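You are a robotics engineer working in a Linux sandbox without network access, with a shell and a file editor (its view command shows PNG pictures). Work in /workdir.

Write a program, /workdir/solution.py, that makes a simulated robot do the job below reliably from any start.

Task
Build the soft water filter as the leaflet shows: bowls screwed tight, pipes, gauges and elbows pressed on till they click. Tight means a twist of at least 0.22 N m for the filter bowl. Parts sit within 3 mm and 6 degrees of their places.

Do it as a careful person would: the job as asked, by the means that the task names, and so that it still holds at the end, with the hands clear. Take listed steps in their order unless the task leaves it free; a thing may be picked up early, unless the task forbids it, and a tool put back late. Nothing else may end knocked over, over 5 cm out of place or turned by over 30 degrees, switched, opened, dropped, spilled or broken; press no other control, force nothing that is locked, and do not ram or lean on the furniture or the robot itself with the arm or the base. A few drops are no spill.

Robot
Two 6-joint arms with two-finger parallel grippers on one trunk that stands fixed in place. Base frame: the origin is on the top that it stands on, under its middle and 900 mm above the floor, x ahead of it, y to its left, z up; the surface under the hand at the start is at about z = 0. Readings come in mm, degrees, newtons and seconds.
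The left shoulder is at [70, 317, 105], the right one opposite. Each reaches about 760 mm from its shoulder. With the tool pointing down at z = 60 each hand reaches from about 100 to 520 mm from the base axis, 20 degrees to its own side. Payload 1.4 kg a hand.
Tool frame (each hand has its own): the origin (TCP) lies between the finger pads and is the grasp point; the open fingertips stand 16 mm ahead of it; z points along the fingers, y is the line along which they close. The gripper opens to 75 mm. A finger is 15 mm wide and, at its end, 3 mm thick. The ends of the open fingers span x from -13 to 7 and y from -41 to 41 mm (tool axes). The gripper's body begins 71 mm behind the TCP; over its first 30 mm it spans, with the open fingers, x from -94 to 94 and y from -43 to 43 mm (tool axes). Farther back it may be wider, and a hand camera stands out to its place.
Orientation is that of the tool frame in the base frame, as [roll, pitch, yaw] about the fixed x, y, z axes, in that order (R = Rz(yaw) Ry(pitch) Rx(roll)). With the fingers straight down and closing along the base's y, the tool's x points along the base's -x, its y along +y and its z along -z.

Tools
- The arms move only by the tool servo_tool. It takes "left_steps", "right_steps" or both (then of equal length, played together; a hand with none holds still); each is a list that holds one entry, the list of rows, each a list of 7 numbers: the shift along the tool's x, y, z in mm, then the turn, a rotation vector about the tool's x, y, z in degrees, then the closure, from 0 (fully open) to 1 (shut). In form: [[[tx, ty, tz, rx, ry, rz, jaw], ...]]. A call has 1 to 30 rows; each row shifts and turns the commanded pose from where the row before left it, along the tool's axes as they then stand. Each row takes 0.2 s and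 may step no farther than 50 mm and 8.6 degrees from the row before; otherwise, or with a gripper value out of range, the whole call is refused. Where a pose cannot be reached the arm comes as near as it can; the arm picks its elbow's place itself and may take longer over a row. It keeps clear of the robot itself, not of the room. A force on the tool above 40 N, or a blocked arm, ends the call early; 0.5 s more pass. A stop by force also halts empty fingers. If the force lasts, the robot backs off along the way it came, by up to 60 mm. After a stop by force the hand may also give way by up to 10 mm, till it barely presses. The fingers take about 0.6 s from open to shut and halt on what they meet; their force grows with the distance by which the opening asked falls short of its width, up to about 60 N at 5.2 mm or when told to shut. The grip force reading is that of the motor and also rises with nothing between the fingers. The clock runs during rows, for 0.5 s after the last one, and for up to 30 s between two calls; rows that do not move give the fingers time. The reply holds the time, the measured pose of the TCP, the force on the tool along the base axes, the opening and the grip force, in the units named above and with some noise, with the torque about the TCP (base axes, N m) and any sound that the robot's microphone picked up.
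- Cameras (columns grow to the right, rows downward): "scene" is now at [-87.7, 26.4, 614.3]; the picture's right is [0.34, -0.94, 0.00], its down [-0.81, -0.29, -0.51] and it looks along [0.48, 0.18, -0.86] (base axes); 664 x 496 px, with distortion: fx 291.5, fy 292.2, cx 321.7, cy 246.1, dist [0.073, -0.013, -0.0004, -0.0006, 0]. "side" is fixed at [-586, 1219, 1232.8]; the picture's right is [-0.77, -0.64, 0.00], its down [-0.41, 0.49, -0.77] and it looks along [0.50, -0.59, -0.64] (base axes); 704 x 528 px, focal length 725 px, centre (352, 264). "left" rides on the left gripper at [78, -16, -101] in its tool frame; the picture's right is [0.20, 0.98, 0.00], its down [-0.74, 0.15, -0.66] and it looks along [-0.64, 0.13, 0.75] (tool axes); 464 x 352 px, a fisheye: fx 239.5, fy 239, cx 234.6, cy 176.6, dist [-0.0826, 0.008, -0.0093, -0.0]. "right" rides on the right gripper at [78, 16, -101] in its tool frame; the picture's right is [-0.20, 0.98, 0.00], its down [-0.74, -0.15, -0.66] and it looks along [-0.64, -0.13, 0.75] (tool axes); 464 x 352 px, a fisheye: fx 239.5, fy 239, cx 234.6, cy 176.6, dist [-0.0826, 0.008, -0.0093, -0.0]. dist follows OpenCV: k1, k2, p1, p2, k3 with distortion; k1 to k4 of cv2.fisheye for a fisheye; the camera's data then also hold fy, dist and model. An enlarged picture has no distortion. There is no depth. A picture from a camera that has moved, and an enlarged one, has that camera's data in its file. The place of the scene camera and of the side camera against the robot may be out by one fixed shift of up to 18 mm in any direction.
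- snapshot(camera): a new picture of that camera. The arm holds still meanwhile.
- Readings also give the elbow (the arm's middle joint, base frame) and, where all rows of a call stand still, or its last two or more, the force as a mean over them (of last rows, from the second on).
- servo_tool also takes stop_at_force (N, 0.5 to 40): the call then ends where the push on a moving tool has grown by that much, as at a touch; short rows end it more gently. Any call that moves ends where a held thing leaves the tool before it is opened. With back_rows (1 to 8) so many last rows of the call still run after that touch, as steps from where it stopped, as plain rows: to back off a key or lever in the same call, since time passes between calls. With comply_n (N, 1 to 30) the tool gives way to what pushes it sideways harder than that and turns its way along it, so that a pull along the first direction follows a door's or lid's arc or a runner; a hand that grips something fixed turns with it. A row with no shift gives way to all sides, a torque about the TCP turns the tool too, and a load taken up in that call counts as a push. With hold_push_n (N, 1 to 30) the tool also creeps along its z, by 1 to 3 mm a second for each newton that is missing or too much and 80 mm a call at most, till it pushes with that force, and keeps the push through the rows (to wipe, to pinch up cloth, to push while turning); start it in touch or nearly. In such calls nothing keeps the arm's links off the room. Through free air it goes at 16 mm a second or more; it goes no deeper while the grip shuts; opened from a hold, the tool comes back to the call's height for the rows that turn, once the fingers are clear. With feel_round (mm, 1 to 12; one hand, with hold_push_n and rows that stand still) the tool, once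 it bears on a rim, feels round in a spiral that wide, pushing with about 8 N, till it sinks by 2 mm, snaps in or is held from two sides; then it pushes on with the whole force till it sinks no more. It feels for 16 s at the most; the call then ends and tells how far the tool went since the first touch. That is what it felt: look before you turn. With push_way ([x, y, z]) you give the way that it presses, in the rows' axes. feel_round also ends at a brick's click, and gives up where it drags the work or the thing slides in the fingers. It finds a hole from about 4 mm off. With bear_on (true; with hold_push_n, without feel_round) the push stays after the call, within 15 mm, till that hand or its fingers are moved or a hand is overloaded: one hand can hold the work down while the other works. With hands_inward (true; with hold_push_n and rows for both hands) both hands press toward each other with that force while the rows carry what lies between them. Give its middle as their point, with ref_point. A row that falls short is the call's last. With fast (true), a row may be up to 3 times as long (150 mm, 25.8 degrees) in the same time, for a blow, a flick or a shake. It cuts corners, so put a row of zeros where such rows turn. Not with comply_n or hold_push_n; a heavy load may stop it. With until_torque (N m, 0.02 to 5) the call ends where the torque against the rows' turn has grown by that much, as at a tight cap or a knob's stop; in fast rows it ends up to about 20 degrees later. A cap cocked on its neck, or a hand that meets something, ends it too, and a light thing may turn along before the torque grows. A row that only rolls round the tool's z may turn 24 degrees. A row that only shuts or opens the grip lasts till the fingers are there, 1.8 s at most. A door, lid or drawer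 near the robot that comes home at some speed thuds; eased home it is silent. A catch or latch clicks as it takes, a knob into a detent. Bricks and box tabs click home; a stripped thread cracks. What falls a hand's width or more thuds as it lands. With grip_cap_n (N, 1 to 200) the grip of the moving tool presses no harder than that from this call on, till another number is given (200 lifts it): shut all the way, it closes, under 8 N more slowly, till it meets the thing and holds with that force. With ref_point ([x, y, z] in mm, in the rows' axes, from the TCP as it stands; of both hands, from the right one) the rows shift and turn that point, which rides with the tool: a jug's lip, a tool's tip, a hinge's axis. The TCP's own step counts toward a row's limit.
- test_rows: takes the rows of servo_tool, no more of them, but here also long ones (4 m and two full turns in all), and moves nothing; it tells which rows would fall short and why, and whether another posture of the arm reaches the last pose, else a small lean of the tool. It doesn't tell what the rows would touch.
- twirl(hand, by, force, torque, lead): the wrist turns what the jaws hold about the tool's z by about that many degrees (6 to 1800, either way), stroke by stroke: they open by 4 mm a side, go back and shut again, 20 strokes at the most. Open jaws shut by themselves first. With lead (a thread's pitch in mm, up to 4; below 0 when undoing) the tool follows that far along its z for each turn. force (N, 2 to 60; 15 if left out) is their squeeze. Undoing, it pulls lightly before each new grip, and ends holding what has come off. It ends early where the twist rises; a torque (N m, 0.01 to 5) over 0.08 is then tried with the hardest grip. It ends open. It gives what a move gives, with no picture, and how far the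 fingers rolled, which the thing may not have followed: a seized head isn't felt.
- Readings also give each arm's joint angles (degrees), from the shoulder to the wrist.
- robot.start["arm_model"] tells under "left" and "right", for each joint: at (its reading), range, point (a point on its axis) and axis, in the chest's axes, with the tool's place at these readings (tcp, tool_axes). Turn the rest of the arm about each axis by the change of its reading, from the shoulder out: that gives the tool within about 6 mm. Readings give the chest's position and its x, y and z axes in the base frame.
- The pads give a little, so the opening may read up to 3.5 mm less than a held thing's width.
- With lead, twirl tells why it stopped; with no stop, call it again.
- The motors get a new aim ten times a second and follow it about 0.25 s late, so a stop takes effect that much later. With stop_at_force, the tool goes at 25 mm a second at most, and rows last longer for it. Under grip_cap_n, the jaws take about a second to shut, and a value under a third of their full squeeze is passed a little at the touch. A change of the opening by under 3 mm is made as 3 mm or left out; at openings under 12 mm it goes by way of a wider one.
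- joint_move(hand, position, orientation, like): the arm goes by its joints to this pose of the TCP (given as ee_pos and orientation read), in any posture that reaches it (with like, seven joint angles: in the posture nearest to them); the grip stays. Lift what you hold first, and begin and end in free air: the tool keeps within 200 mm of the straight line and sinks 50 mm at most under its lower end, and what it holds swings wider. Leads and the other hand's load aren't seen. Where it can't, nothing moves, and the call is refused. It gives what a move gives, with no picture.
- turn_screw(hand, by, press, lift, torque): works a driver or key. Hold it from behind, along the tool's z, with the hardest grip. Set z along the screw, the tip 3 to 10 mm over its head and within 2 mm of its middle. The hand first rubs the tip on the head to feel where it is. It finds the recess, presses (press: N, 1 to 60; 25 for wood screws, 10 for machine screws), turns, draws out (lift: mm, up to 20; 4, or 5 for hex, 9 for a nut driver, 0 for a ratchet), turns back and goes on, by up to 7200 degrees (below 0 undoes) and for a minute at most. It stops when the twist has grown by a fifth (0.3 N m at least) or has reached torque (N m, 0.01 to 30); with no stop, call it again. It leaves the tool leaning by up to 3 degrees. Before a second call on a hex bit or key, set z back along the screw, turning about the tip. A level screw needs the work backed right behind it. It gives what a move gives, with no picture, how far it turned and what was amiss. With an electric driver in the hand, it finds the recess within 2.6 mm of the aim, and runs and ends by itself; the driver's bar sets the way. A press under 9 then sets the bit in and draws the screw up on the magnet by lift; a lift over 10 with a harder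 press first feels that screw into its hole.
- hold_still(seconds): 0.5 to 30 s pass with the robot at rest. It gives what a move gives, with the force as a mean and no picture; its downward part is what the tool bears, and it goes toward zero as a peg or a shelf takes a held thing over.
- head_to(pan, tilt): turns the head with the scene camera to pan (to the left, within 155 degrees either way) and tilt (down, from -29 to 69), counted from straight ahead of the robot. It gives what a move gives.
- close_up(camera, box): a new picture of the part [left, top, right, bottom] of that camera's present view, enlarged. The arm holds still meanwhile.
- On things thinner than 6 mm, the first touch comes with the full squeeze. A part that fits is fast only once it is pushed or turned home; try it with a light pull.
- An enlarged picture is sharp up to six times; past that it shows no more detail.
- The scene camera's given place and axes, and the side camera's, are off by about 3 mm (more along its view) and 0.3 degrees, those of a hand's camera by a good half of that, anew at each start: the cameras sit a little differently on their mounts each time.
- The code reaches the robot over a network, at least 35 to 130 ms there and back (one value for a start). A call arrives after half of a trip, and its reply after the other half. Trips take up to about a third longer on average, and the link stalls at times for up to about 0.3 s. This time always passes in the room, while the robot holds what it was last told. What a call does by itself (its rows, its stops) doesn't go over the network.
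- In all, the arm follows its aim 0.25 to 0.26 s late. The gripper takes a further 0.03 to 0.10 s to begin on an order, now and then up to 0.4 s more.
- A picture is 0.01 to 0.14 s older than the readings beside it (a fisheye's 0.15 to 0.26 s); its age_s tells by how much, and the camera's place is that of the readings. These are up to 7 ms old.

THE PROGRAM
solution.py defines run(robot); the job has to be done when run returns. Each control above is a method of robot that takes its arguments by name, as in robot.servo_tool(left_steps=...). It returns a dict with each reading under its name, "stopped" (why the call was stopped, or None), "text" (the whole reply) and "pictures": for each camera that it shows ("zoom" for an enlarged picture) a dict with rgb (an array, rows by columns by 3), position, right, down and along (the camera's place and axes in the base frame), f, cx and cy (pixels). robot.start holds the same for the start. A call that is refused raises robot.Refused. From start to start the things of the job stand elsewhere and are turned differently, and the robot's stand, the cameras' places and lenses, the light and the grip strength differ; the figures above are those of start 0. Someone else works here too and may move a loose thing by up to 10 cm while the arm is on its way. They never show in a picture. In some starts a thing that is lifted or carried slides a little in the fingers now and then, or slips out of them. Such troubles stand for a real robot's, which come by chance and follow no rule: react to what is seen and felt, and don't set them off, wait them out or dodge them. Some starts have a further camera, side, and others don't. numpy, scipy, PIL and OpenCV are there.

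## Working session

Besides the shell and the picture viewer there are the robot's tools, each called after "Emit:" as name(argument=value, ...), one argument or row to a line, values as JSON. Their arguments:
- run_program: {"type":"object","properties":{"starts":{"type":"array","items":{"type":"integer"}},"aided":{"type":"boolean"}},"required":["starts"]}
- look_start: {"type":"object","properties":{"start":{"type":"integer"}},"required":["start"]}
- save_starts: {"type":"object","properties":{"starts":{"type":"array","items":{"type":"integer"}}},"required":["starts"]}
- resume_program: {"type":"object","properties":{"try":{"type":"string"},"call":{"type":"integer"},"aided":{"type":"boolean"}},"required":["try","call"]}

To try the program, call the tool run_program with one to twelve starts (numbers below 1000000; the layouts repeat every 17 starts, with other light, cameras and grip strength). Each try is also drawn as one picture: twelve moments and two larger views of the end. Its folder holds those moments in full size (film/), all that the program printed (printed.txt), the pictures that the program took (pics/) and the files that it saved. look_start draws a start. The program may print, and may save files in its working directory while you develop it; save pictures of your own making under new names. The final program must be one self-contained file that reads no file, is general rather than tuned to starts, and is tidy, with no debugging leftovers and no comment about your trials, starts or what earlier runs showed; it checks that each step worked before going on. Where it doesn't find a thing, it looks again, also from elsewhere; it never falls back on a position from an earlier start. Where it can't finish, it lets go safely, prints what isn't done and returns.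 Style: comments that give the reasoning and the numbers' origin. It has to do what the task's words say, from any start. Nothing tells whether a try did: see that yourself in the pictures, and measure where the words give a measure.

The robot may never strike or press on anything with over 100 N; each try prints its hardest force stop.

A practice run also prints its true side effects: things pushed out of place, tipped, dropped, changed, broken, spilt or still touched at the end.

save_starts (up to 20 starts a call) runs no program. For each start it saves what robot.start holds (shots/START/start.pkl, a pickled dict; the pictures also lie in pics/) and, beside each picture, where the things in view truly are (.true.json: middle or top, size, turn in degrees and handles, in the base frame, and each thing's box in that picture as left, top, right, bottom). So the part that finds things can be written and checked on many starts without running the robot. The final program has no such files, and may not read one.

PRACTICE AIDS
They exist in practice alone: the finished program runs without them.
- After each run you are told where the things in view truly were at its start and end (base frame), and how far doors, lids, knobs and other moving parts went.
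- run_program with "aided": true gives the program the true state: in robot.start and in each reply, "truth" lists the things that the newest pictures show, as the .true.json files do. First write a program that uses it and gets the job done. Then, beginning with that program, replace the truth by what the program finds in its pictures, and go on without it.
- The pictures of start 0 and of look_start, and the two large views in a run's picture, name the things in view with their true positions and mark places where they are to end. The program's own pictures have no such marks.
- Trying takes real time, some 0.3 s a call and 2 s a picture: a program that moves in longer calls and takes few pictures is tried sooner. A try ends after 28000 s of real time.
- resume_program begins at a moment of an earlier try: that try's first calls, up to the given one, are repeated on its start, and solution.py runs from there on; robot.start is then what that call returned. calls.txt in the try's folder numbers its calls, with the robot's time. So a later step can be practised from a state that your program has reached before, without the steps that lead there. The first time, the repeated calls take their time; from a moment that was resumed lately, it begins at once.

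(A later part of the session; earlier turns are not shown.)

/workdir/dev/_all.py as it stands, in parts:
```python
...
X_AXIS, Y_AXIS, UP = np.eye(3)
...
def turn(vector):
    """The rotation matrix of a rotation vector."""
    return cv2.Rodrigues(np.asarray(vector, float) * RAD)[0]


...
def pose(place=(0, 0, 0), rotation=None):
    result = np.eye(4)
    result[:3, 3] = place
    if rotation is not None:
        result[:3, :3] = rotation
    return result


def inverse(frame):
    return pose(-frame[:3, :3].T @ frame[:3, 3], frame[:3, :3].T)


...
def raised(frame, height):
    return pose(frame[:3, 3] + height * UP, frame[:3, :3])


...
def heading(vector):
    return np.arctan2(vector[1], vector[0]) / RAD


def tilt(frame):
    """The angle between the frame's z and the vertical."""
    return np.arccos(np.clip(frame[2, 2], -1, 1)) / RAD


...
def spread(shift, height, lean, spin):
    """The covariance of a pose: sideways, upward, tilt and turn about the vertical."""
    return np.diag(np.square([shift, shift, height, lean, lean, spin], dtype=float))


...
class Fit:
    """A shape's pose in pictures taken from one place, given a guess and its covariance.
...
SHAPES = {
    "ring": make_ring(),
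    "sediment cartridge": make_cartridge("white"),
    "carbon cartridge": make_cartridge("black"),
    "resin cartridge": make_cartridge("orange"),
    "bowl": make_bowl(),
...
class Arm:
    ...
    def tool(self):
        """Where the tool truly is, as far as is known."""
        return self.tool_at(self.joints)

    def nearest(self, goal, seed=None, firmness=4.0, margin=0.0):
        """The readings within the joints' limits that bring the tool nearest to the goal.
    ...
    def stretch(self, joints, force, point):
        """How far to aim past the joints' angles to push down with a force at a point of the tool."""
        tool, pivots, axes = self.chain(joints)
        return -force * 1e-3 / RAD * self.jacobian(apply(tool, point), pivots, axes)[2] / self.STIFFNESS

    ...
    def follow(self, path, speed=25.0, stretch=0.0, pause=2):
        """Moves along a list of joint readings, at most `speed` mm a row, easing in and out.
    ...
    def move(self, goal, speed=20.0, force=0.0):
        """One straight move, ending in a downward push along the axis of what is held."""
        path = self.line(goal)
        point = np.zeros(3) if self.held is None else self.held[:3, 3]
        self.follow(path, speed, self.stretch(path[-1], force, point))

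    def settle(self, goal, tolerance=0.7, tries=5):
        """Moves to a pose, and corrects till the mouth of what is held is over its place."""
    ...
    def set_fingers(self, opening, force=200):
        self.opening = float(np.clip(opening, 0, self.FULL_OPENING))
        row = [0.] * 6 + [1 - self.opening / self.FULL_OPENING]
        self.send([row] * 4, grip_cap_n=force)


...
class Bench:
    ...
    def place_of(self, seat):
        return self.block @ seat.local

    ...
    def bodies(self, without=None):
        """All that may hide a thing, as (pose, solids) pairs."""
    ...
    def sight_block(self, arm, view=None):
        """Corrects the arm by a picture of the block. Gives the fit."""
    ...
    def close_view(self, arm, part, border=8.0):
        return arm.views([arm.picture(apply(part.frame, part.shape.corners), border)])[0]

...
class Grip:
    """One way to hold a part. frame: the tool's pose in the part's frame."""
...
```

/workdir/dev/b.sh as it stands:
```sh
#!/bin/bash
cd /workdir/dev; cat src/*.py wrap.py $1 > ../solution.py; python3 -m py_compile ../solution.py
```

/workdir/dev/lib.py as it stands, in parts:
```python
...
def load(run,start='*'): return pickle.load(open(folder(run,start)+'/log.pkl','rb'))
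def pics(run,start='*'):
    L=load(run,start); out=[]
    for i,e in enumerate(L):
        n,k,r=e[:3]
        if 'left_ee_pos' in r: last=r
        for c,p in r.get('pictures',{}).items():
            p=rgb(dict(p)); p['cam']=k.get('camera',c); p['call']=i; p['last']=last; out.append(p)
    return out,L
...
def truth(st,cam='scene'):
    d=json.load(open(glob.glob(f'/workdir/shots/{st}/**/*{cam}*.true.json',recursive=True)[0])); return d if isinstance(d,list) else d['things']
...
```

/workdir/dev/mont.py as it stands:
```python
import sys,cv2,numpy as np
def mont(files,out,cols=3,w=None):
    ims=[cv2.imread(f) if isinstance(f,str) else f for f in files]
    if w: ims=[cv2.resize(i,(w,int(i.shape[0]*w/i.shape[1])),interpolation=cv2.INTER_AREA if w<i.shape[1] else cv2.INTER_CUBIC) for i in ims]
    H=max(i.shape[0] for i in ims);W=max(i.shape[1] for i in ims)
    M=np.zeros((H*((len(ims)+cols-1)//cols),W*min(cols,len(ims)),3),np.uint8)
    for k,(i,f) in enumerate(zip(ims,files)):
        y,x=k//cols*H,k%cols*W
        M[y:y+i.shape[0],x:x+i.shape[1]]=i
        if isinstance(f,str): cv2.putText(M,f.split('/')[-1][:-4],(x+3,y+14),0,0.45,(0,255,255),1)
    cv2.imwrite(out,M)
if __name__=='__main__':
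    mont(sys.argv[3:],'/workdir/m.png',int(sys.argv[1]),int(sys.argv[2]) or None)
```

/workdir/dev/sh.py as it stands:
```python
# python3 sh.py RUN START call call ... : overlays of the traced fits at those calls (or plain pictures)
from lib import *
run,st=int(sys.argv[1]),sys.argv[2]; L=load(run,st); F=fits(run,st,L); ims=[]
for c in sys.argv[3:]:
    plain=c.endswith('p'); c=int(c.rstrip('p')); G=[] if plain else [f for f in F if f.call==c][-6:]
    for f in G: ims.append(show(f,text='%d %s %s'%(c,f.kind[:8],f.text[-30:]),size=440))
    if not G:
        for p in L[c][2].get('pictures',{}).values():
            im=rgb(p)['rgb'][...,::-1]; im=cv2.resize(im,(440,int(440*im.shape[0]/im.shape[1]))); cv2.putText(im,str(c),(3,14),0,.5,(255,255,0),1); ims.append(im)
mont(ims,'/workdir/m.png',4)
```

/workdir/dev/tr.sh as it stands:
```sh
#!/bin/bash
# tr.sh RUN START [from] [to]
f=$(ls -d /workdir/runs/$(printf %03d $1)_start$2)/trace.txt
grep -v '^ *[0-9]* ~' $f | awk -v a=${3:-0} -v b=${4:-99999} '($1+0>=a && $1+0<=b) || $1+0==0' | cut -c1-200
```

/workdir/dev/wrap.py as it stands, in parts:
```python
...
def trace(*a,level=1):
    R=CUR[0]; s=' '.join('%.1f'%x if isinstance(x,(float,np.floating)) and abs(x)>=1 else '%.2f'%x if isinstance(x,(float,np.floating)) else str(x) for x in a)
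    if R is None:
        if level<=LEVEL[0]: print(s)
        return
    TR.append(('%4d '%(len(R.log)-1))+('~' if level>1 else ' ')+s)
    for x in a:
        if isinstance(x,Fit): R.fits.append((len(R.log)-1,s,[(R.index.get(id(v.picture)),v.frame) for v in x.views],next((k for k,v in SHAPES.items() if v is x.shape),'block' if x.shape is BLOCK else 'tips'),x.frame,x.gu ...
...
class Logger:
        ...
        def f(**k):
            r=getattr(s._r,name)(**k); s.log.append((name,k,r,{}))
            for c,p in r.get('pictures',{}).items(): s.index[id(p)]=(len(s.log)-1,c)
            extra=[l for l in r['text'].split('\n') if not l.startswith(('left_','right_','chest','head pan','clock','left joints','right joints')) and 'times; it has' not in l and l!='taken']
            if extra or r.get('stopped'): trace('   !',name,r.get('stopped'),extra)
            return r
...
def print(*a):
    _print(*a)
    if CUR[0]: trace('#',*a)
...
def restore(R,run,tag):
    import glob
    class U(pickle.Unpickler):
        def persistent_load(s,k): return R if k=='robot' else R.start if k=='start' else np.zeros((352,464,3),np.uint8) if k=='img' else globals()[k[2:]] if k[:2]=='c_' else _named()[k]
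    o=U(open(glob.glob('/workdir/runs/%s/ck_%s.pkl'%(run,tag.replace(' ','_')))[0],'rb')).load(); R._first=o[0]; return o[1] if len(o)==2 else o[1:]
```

```bash
cd /workdir/dev; cat lib.py | head -60; python3 - <<'E'
from lib import *
L=load(18,'3')
for i in range(99,len(L)):
    n,k,r,_=L[i]
    print(i,n,len(k.get('left_steps',[[]])[0]),r.get('left_ee_pos'),r.get('left_orientation'),r.get('left_force'),r.get('left_wrist_torque'),r.get('left_width'),r.get('left_grasp_force'))
print(L[-1][2]['text'])
E
ls ../runs/018_start3 ../runs/018_start3/film; cat ../runs/018_start3/printed.txt | tail -5
```

```text
import glob,pickle,time,sys,json
_src=''.join(open(f).read() for f in sorted(glob.glob('/workdir/dev/src/*.py')))+open('/workdir/dev/wrap.py').read()
open('/workdir/dev/_all.py','w').write(_src)
exec(compile(_src,'/workdir/dev/_all.py','exec'))
from mont import mont
def folder(run,start='*'): return glob.glob(f'/workdir/runs/{run:03d}_start{start}')[0]
def rgb(p):
    if 'rgb' not in p: p['rgb']=cv2.imdecode(p['png'],1)
    return p
def load(run,start='*'): return pickle.load(open(folder(run,start)+'/log.pkl','rb'))
def pics(run,start='*'):
    L=load(run,start); out=[]
    for i,e in enumerate(L):
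        n,k,r=e[:3]
        if 'left_ee_pos' in r: last=r
        for c,p in r.get('pictures',{}).items():
            p=rgb(dict(p)); p['cam']=k.get('camera',c); p['call']=i; p['last']=last; out.append(p)
    return out,L
def readtool(p,h=None):
    from scipy.spatial.transform import Rotation as Rot
    h=h or p['cam']; return pose(p['last'][h+'_ee_pos'],Rot.from_euler('xyz',p['last'][h+'_orientation'],degrees=True).as_matrix())
def show(fits,vi=0,crop=True,size=460,view=None,text=None):
    fits=fits if isinstance(fits,list) else [fits]; v=view or fits[0].views[vi]; im=v.picture['rgb'][...,::-1].copy(); U=[]
    for f in fits:
        eye=v.frame[:3,3]; rows=f.shape.outline(apply(inverse(f.frame),eye)); X=apply(f.frame,rows[:,:3]); hid=hidden(eye,X,f.bodies); U+=list(zip(v.project(X),hid))
    P=np.array([u for u,_ in U]); H,W=im.shape[:2]; x0=y0=0; s=size/max(H,W)
    if crop:
        lo=np.clip(P.min(0),0,[W,H]);hi=np.clip(P.max(0),0,[W,H]); c=(lo+hi)/2; r=min(max((hi-lo).max()*.7,10),max(H,W)/2); x0,y0=c-r; s=size/(2*r)
    M=np.array([[s,0,-x0*s],[0,s,-y0*s]]); im=cv2.warpAffine(im,M,(size,size if crop else int(H*s)),flags=cv2.INTER_CUBIC)
    for u,hid in U:
        if np.abs(u).max()<5000: cv2.circle(im,(int((u[0]-x0)*s*16),int((u[1]-y0)*s*16)),14,(0,0,255) if hid else (0,255,255),-1,cv2.LINE_AA,4)
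    cv2.putText(im,text or str(fits[0]),(3,im.shape[0]-6),0,.45,(255,255,0),1)
    return im
def truth(st,cam='scene'):
    d=json.load(open(glob.glob(f'/workdir/shots/{st}/**/*{cam}*.true.json',recursive=True)[0])); return d if isinstance(d,list) else d['things']
class Rec: pass
def fits(run,start='*',L=None):
    L=L or load(run,start); out=[]; S={**ALLSOL(),'palm':BODY_SOLIDS[:1]}
    for call,s,vs,kind,fr,guess,prior,bod in pickle.load(open(folder(run,start)+'/fits.pkl','rb')):
        r=Rec(); r.call,r.text,r.kind,r.frame,r.guess,r.prior=call,s,kind,fr,guess,prior; r.shape={**SHAPES,'block':BLOCK,'tips':FINGERTIPS}[kind]; r.bodies=[(f,S[k]) for f,k in bod]; r.vs=vs; r.L=L; out.append(r)
    return out
Rec.views=property(lambda r:[View(rgb(r.L[i[0]][2]['pictures'][i[1]]),f) for i,f in r.vs])
99 servo_tool 3 [368.7, 85.4, 133.4] [-177.5, 4.8, -141.7] [1.7, -0.1, 0.9] [0.0, 0.02, -0.02] 69.7 0.1
100 servo_tool 3 [367.4, 86.2, 132.8] [-177.8, 4.7, -141.9] [0.9, -0.4, 0.8] [0.02, 0.02, 0.04] 69.7 0.0
101 servo_tool 4 [367.7, 85.9, 131.8] [-177.7, 4.6, -141.9] [1.8, -0.5, 1.6] [-0.03, -0.05, 0.01] 54.3 6.6
102 servo_tool 12 [367.1, 84.7, 130.5] [-177.3, 6.0, -176.8] [-1.7, 0.5, 0.4] [0.05, 0.02, 0.08] 54.3 6.0
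103 servo_tool 12 [366.1, 83.7, 129.6] [-177.4, 7.2, 148.4] [0.3, -0.6, 2.4] [0.12, -0.06, 0.05] 54.1 6.3
104 servo_tool 12 [363.9, 85.5, 129.1] [-178.3, 7.8, 114.7] [2.3, -0.2, 3.1] [0.02, -0.07, 0.31] 53.8 7.1
105 servo_tool 13 [363.6, 86.4, 126.8] [-179.4, 8.4, 79.1] [0.6, -0.5, 0.8] [0.0, -0.06, 0.22] 53.4 5.6
clock: 723.1
left_ee_pos: [363.6, 86.4, 126.8]
left_orientation: [-179.4, 8.4, 79.1]
left_force: [0.6, -0.5, 0.8]
left_wrist_torque: [0.0, -0.06, 0.22]
left_width: 53.4
left_grasp_force: 5.6
left_joint angles: [37.6, 23.6, 0.0, 74.5, 78.6, 82.2, -63.2]
left_elbow: [160.0, 222.8, 346.9]
right_ee_pos: [247.0, -431.6, 197.9]
right_orientation: [-178.8, 10.0, 144.5]
right_force: [-0.3, 0.5, 0.9]
right_wrist_torque: [0.0, 0.0, 0.0]
right_width: 14.7
right_grasp_force: 0.1
right_joint angles: [-34.3, -6.6, 0.0, 93.1, 83.6, 91.4, 1.1]
right_elbow: [51.0, -294.2, 366.9]
left joints allow a turn about the tool's z of: [50.0, -190.0]
chest position: [-0.0, 0.1, 104.9]
chest axes: [[1.0, 0.0, 0.0], [0.0, 1.0, 0.0], [0.0, 0.0, 1.0]]
head pan, tilt: [14.6, 53.6]
stopped in row 12 (left hand): the held thing left the tool; the commanded pose is now the measured one
../runs/018_start3:
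calls.txt
ck_s0.pkl
ck_s1.pkl
ck_s2.pkl
ck_s3.pkl
ck_s4.pkl
ck_s5.pkl
ck_s6.pkl
film
film.png
fits.pkl
log.pkl
pics
printed.txt
solution.py
trace.txt

../runs/018_start3/film:
00_498s.png
01_525s.png
02_525s.png
03_559s.png
04_590s.png
05_590s.png
06_621s.png
07_621s.png
08_655s.png
09_692s.png
10_692s.png
11_723s.png
    ~~~~~~~~~^^^^^^^^^^^^^^^^^^^^^^^^^^^^^^^^^^^^^^^^^^^^^^^^^^^^^^^^^^^^^^^^^^^^^^^^^^^^^^^^^^^^^^^^^^^^
  File "solution.py", line 872, in send
    raise Trouble(f"the {self.side} arm was stopped: {reply['stopped'] or 'out of reach'}")
<run_path>.Trouble: the left arm was stopped: stopped in row 12 (left hand): the held thing left the tool; the commanded pose is now the measured one
cpu 6
```

```bash
cd /workdir/dev; head -3 ../runs/018_start3/calls.txt; tail -9 ../runs/018_start3/calls.txt
cat > x4.py <<'E'
def main(R):
    B=restore(R,'018_start3','s6'); b=B.bench; a=b.arms[0]; seat=b.seats[6]; part=seat.part; part.shape=SHAPES['bowl']
    C=b.place_of(seat); head=heading(C[:3,3]-a.base); np.set_printoptions(precision=2)
    g=Grip(70,8,0,6,56.5)
    def T(yaw,z=0): return raised(pose(part.frame[:3,3],turn((head+yaw)*UP))@g.frame,z)
    def yaw(): return (heading(a.tool[:3,1])-90-head+180)%360-180
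    for s in range(2):
        a.settle(T(70),1); a.set_fingers(0,200); a.held=inverse(a.tool)@part.frame; z0=a.tool[2,3]
        for y0 in range(70,-70,-7):
            path=[a.nearest(T(y0-7),a.joints)]
            try: a.follow(path,25,a.stretch(path[-1],2,a.held[:3,3]),1)
            except Trouble as t: print(t); break
            trace('  turn',s,y0-7,yaw(),a.twist,a.lag[5]*.175,a.tool[2,3]-z0,a.width,(a.tool@a.held-part.frame)[:2,3],a.reading['left_force'])
            if 'crack' in a.reading['text']: break
        a.move(a.tool,5); a.held=None; a.set_fingers(70)
        path=[a.joints]
        for y in range(int(yaw()),71,5): path.append(a.nearest(T(y,2),path[-1]))
        a.follow(path[1:],35)
        b.sight_block(a); f=Fit([b.close_view(a,part)],part.shape,part.frame,spread(1,1.5,1,.01),b.bodies(part)); trace('HEIGHT',s,f.frame[:3,3]-C[:3,3],tilt(f.frame),f)
        part.frame=raised(C,f.frame[2,3]-C[2,3])
E
./b.sh x4.py
```

```text
1 2.2 s servo_tool
2 5.6 s servo_tool
3 7.8 s servo_tool
406 705.7 s snapshot
407 706.1 s close_up
408 707.4 s servo_tool
409 708.6 s servo_tool
410 711.2 s servo_tool
411 714.2 s servo_tool
412 717.2 s servo_tool
413 720.1 s servo_tool
414 723.1 s servo_tool
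```

Emit:
resume_program(
  try="018_start3",
  call=407,
)

```text
start 3: the program ran to its end; ended at 793 s after 52 calls; force stops 0; side effects: none; picture: runs/019_start3/film.png
truly, at the start (base frame, mm): filter block middle [335.0, 180.0, 35.0], turned -90.0 degrees; sealing ring middle [340.0, -155.0, 19.0], turned -90.0 degrees; sediment cartridge middle [350.0, 480.0, 47.0], turned -90.0 degrees; sealing ring middle [340.0, -240.0, 19.0], turned -90.0 degrees; carbon cartridge middle [350.0, 565.0, 47.0], turned -90.0 degrees; sealing ring middle [440.0, -240.0, 19.0], turned -90.0 degrees; resin cartridge middle [350.0, 395.0, 47.0], turned -90.0 degrees; filter bowl middle [445.0, 395.0, 55.0], turned -90.0 degrees; filter bowl middle [445.0, 480.0, 55.0], turned -90.0 degrees; filter bowl middle [445.0, 565.0, 55.0], turned -90.0 degrees; inlet elbow middle [250.0, 558.0, 26.0], turned -90.0 degrees; outlet elbow middle [250.0, -238.0, 26.0], turned -90.0 degrees; pressure gauge middle [250.0, 480.0, 27.0], turned -90.0 degrees; link pipe middle [250.0, 402.0, 25.0], turned -90.0 degrees; pressure gauge middle [250.0, -160.0, 27.0], turned -90.0 degrees; link pipe middle [440.0, -150.0, 25.0], turned -90.0 degrees
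truly, at the end (base frame, mm): filter block middle [335.0, 180.0, 35.0], turned -90.0 degrees; sealing ring middle [366.0, 272.0, 42.0], turned -30.0 degrees; sediment cartridge middle [367.0, 270.0, 77.0], turned -120.0 degrees; sealing ring middle [368.0, 180.0, 42.0], turned -43.0 degrees; carbon cartridge middle [367.0, 180.0, 77.0], turned -120.0 degrees; sealing ring middle [366.0, 91.0, 42.0], turned -16.0 degrees; resin cartridge middle [366.0, 91.0, 77.0], turned -135.0 degrees; filter bowl middle [445.0, 395.0, 55.0], turned -90.0 degrees; filter bowl middle [367.0, 90.0, 90.0], turned 150.0 degrees; filter bowl middle [445.0, 565.0, 55.0], turned -90.0 degrees; inlet elbow middle [250.0, 558.0, 26.0], turned -90.0 degrees; outlet elbow middle [250.0, -237.0, 26.0], turned -90.0 degrees; pressure gauge middle [250.0, 480.0, 27.0], turned -90.0 degrees; link pipe middle [250.0, 402.0, 25.0], turned -90.0 degrees; pressure gauge middle [250.0, -160.0, 27.0], turned -90.0 degrees; link pipe middle [440.0, -150.0, 25.0], turned -90.0 degrees
the left arm was stopped: stopped in row 6 (left hand): the held thing left the tool; the commanded pose is now the measured one
cpu 1
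```

```bash
cd /workdir/dev; ./tr.sh 19 3
```

```text
   6    turn 0 63 62.8 0.06 -0.03 -0.85 53.6 [-0.63 -0.63] [-3.2, 1.8, -1.2]
   7    turn 0 56 56.0 0.07 -0.05 -0.77 53.6 [-0.85 -0.88] [-2.6, 1.7, -0.1]
   8    turn 0 49 49.3 0.09 -0.11 -0.76 53.6 [-0.17 -0.28] [-0.9, -0.4, 1.9]
   9    turn 0 42 41.8 0.08 -0.04 -0.92 53.6 [-0.68 -0.67] [-2.4, 2.2, -0.4]
  10    turn 0 35 35.1 0.09 -0.09 -0.54 53.6 [-0.14 -0.47] [-1.3, -0.2, 1.6]
  11    turn 0 28 28.1 0.06 -0.08 -0.80 53.6 [ 0.17 -0.51] [-2.0, 0.7, -0.7]
  12    turn 0 21 21.3 0.06 -0.13 -0.96 53.6 [-0.24 -0.7 ] [-1.9, 0.8, -0.3]
  13    turn 0 14 14.1 0.07 -0.08 -0.97 53.6 [ 0.09 -0.22] [-2.4, 0.6, 0.1]
  14    turn 0 7 7.4 0.09 -0.13 -0.62 53.6 [ 0.44 -0.17] [-0.5, 0.1, -0.3]
  15    turn 0 0 0.10 0.05 -0.09 -0.81 53.6 [-0.03 -0.22] [-2.0, 0.7, 0.0]
  16    turn 0 -7 -6.9 0.09 -0.09 -0.96 53.6 [ 0.28 -0.22] [1.2, -0.9, 2.1]
  17    turn 0 -14 -13.4 0.21 -0.18 -0.90 53.6 [ 0.46 -0.23] [-0.2, -2.2, 1.5]
  18    turn 0 -21 -19.5 0.29 -0.31 -0.95 53.6 [ 0.56 -0.22] [0.1, -1.4, 2.9]
  19    turn 0 -28 -25.9 0.35 -0.43 -1.1 53.6 [ 0.35 -0.83] [0.0, -1.8, 1.8]
  20    turn 0 -35 -32.5 0.44 -0.51 -1.2 53.6 [ 0.46 -0.79] [0.1, -1.3, 2.6]
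  21    turn 0 -42 -39.1 0.46 -0.56 -1.1 52.7 [ 0.17 -3.39] [0.8, -2.1, 1.4]
  22    turn 0 -49 -41.5 1.3 -1.3 -1.1 52.7 [ 0.09 -3.69] [1.8, -3.5, 2.9]
  23    turn 0 -56 -44.2 1.9 -2.0 -1.4 52.7 [-0.19 -3.99] [1.8, -3.7, 3.1]
  24    turn 0 -63 -55.4 1.3 -1.4 -1.2 53.6 [-0.12 -9.08] [-0.6, -2.9, 0.9]
  25    turn 0 -70 -65.1 0.93 -0.98 -1.1 51.8 [ -1.27 -12.3 ] [-0.2, -3.1, 2.5]
  30    block left [ 0.22 -0.02  0.21 -0.   -0.02  0.09] s0.97 c0.90 v0.73 q0.91 n376
  31  HEIGHT 0 [-0.5   0.12  0.64] 0.54 s0.86 c0.75 v1.00 q0.71 n124
  38    turn 1 63 69.1 1.2 -1.1 -0.87 53.8 [-1.57 -1.43] [-5.3, 1.3, 0.7]
  39    turn 1 56 62.4 1.1 -1.1 -1.1 54.1 [ 0.5  -0.52] [-2.6, 0.2, 0.6]
  40    turn 1 49 52.7 0.58 -0.59 -1.2 52.7 [6.24 0.22] [-1.5, 1.6, 1.6]
  41    turn 1 42 48.7 1.0 -1.1 -0.88 52.4 [ 4.62 -0.11] [-2.1, 2.2, -0.1]
  42    turn 1 35 43.7 1.3 -1.4 -0.91 52.7 [ 6.78 -0.33] [-0.3, 1.5, 1.6]
  43    turn 1 28 31.3 0.51 -0.53 -0.59 50.4 [15.21 -2.56] [0.9, 0.8, 0.0]
  44    turn 1 21 24.7 0.64 -0.60 -0.42 49.2 [17.53 -3.6 ] [1.4, 1.0, 3.1]
  45    turn 1 14 15.7 0.25 -0.28 -0.43 44.2 [22.59 -8.84] [4.7, -1.2, 3.5]
  46    turn 1 7 9.1 0.40 -0.37 -0.54 41.9 [ 25.09 -11.93] [2.2, -0.2, -0.2]
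  47     ! servo_tool stopped in row 6 (left hand): the held thing left the tool; the commanded pose is now the measured one ['stopped in row 6 (left hand): the held thing left the tool; the commanded
  47  # the left arm was stopped: stopped in row 6 (left hand): the held thing left the tool; the commanded pose is now the measured one
  51    block left [-0.39 -0.12  0.02  0.02  0.08 -0.  ] s0.99 c0.90 v0.73 q0.92 n377
  52  HEIGHT 1 [-0.45  0.12  0.78] 0.41 s0.86 c0.79 v0.89 q0.73 n111
```

```bash
cd /workdir/dev; ./tr.sh 16 3 535 640 | cut -c1-150 | grep -v "block moved\| rel " ; ls ../runs | head -40; python3 - <<'E'
from lib import *
print([ (t['name'] if 'name' in t else t) for t in truth(0)][:3]); print(json.dumps([t for t in truth(0) if 'gauge' in json.dumps(t)][0]))
E
```

```text
 535    verify [-1.8 -0.1  1.2] 2.9 1.2 s0.86 c0.99 v1.00 q0.85 n155
 535    checkpoint inlet gauge 535
 535  SEAT inlet gauge left [245.3 486.7   7.3] pitch 38 yaw 45.0 -44.9 cost 0.00 0.24
 540    block left [0. 0. 0. 0. 0. 0.] s0.00 c0.00 v0.00 q0.00 n0
 541    inspect gauge [-1.1 -0.4  0.7  0.2 -0.   0. ] [244.1 486.3   8. ] s0.94 c0.95 v1.00 q0.90 n144
 543    inspect gauge [ 0.3 -0.5  0.5  0.1 -0.  -0. ] [244.3 485.5   8.1] s0.91 c0.94 v1.00 q0.87 n143
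 549    gripped 31.7 58.0
 550    held gauge [ 0.7  0.8  0.1  0.9 -0.4 -0.2] [15.8  0.  32.7] s0.98 c0.84 v0.75 q0.87 n119
 553    block left [-0.1 -0.6  0.5 -0.1 -0.  -0.1] s0.90 c0.87 v0.35 q0.57 n139
 554    held gauge [ 0.1  0.1 -0.   0.   0.1  0.1] [15.8  0.1 32.7] s0.99 c0.83 v0.75 q0.88 n122
 554    offset [ 0.4 -0.2 24.3]
 557    block left [ 0.3  0.   0.2 -0.  -0.   0. ] s0.86 c0.83 v0.31 q0.48 n118
 558    held gauge [-0.2  0.1  0.1 -0.2  0.3  0.3] [15.9  0.1 32.5] s0.98 c0.85 v0.75 q0.88 n121
 558    offset [-0.7 -0.4 15.8]
 559    pressed 0 [-0.1 -0.3  1.7] [-1.5, 0.7, 5.5] 0 31.7
 562    pressed 4 [-0.5  0.3  1. ] [-1.2, 1.1, 6.2] 0 31.7
 565    pressed 10 [-2.1  1.  -1.9] [-1.3, 1.9, 14.1] 0 31.7
 568    pressed 16 [-3.6  2.7 -2.6] [0.0, -0.8, 12.0] 0 31.7
 571     ! servo_tool None ['heard: snap']
 571    pressed 22 [-5.3  2.5 -4.6] [-1.4, 1.1, 19.3] 0 31.7
 574    pressed 28 [-7.8  3.6 -7.1] [0.6, -1.7, 22.2] 0 31.7
 580    block left [ 0.3 -0.2  0.5 -0.1 -0.   0. ] s0.91 c0.79 v0.28 q0.43 n110
 581    verify [-0.3  0.6  0.4] 0.07 -44.8 s0.95 c0.88 v1.00 q0.87 n148
 581    checkpoint outlet gauge 581
 581  SEAT outlet gauge right [ 246.7 -153.     7.7] pitch 38 yaw 30.0 45.1 cost 0.00 0.05
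 585    block right [ 0.4 -0.2  0.6 -0.1 -0.  -0. ] s0.80 c0.76 v0.31 q0.41 n98
 586    inspect gauge [-0.9  0.1  0.8 -0.5 -0.4  0. ] [ 245.8 -153.     8.5] s0.95 c0.95 v1.00 q0.92 n148
 588    inspect gauge [-0.5  0.4  0.1 -0.1 -0.1 -0. ] [ 245.4 -152.4    8.3] s0.94 c0.95 v1.00 q0.91 n148
 591    gripped 32.7 57.3
 592    held gauge [ 0.5  0.3  1.1  0.1 -1.1  0.2] [17.3 -0.2 33.4] s0.97 c0.92 v0.81 q0.92 n127
 595    block right [-0.3  1.4 -0.3 -0.1 -0.  -0.1] s0.99 c0.85 v0.24 q0.43 n107
 596    held gauge [ 0.   0.2  0.1  0.3  0.3 -0.3] [17.1 -0.1 33.4] s0.99 c0.81 v0.81 q0.86 n130
 596    offset [ 0.1 -5.1 24.6]
 602    block right [ 0.3  0.2  0.2  0.1 -0.1 -0.1] s0.98 c0.84 v0.21 q0.36 n88
 603    held gauge [ 0.1  0.1 -0.   0.2  0.1 -0.1] [17.  -0.1 33.6] s0.98 c0.87 v0.81 q0.89 n129
 603    offset [ 0.1 -1.6 14.9]
 609    block right [-0.   0.3  0.1  0.  -0.   0. ] s0.99 c0.84 v0.21 q0.37 n91
 610    held gauge [ 0.1  0.1 -0.   0.  -0.1  0. ] [16.9 -0.1 33.7] s0.99 c0.85 v0.81 q0.89 n131
 610    offset [-0.2 -1.4 15.2]
 613    pressed 0 [-0.1  0.7  1.3] [-0.9, 0.3, 2.8] 0 32.7
 616    pressed 4 [ 0.8 -0.3  1. ] [0.0, -0.1, 3.8] 0 32.7
 619    pressed 10 [-1.4 -0.3 -0.5] [-0.6, -1.2, 9.9] 0 32.7
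 622     ! servo_tool None ['heard: snap']
 622    pressed 16 [-0.6 -3.9 -3. ] [-1.7, -3.6, 16.6] 0 32.7
 625    pressed 22 [-3.8 -5.8 -5.9] [-0.3, 0.3, 20.5] 0 32.7
 628    pressed 28 [ -2.4  -8.3 -10.6] [-0.2, 1.7, 24.1] 0 32.7
 634    block right [ 1.1 -0.8  0.4 -0.  -0.  -0.2] s0.99 c0.74 v0.18 q0.29 n79
 635    verify [-0.5 -0.4  0.6] 0.08 44.8 s0.97 c0.88 v1.00 q0.89 n151
 635    checkpoint inlet elbow 635
 635  SEAT inlet elbow left [243.3 563.    7.4] pitch 15 yaw 88.4 -269.9 cost 1.7 1.9
 640    block left [0. 0. 0. 0. 0. 0.] s0.00 c0.00 v0.00 q0.00 n0
002_start0
003_start3
004_start3
005_start11
005_start14
005_start3
006_start3
006_start6
007_start6
008_start3
009_start0
009_start1
009_start13
009_start8
010_start3
011_start3
012_start3
013_start3
014_start3
015_start3
016_start3
017_start3
018_start3
019_start3
['filter block', 'sealing ring', 'sediment cartridge']
{"name": "pressure gauge", "centre": [210.0, 485.0, 27.0], "size": [34.0, 34.0, 36.0], "yaw": -89.0, "tilt": 0, "foot_top_z": [9.0, 45.0], "box": [175, 207, 190, 224]}
```

View /workdir/start0/pics/000_scene.png

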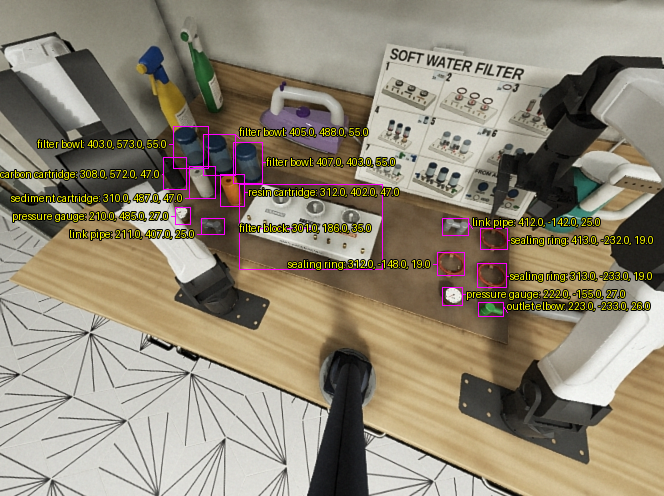

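```bash
cd /workdir/dev; python3 - <<'E'
from lib import *
for run in (2,3,4):
    try:
        P,L=pics(run)
        print(run,[(p['call'],p['cam'],L[p['call']][1].get('box')) for p in P if L[p['call']][0]=='close_up'][:30])
    except Exception as e: print(run,e)
E
ls ../runs/002_start0/pics | head -40; python3 sh.py 16 3 586p 635p 541p 581p
```

```text
2 [Errno 2] No such file or directory: '/workdir/runs/002_start0/log.pkl'
3 [(9, 'left', [100, 0, 370, 200]), (43, 'left', [100, 30, 370, 230]), (47, 'left', [100, 30, 370, 230]), (51, 'left', [100, 30, 370, 230]), (55, 'left', [100, 30, 370, 230]), (59, 'left', [100, 30, 370, 230]), (63, 'left', [100, 30, 370, 230]), (67, 'right', [100, 30, 370, 230]), (71, 'right', [100, 30, 370, 230])]
4 [(3, 'left', [153, 110, 284, 241]), (4, 'left', [92, 114, 192, 214]), (5, 'left', [192, 54, 284, 146]), (6, 'left', [84, 31, 196, 143]), (7, 'left', [282, 75, 375, 168]), (11, 'left', [155, 41, 310, 196]), (15, 'left', [155, 0, 334, 166]), (19, 'left', [176, 35, 310, 170]), (20, 'left', [281, 0, 432, 119]), (23, 'left', [186, 0, 315, 121]), (26, 'left', [189, 59, 295, 164]), (30, 'right', [147, 22, 301, 176]), (33, 'right', [148, 0, 291, 140]), (34, 'right', [204, 143, 304, 243]), (38, 'right', [236, 34, 349, 148]), (39, 'right', [116, 59, 224, 168]), (41, 'scene', [241, 179, 368, 306]), (42, 'scene', [187, 155, 268, 237]), (43, 'scene', [177, 181, 251, 256]), (44, 'scene', [390, 231, 474, 314])]
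000_left.json
000_left.png
000_right.json
000_right.png
000_scene.json
000_scene.png
000_side.json
000_side.png
002_zoom.json
002_zoom.png
003_zoom.json
003_zoom.png
004_zoom.json
004_zoom.png
005_zoom.json
005_zoom.png
006_zoom.json
006_zoom.png
007_zoom.json
007_zoom.png
008_zoom.json
008_zoom.png
009_zoom.json
009_zoom.png
```

View /workdir/m.png

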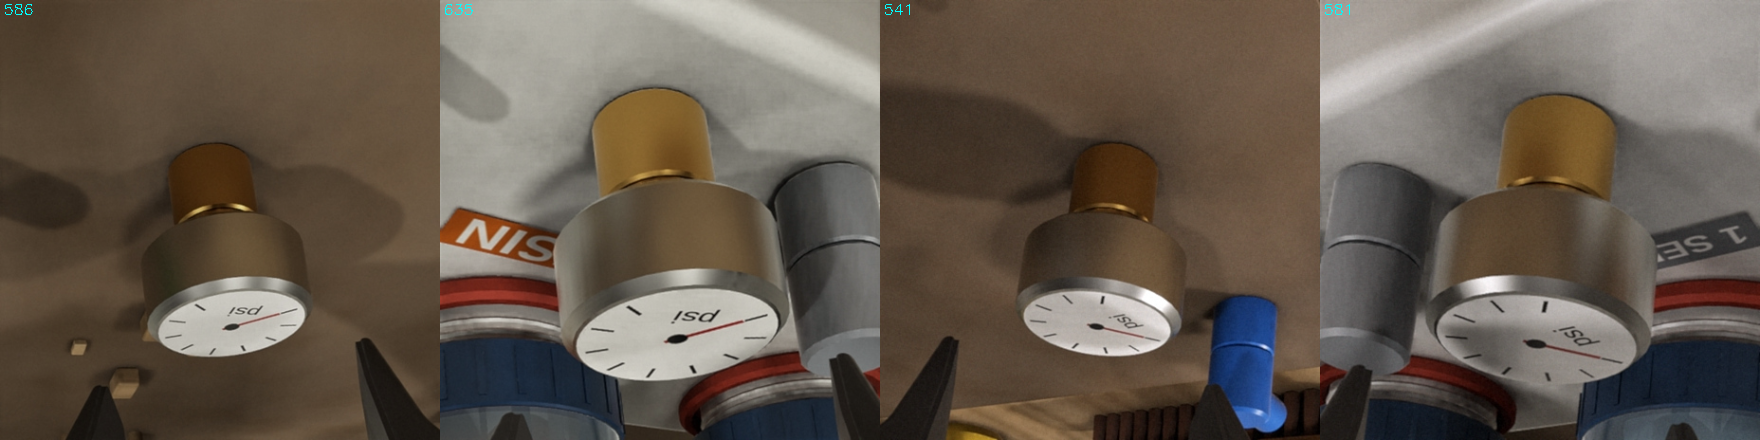

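```bash
cd /workdir/dev; python3 - <<'E'
from lib import *
ims=[]
for i in range(2,10):
    im=cv2.imread('../runs/002_start0/pics/%03d_zoom.png'%i); ims.append(cv2.resize(im,(440,int(440*im.shape[0]/im.shape[1]))))
mont(ims,'/workdir/m.png',4)
E
```

```text
(no output)
```

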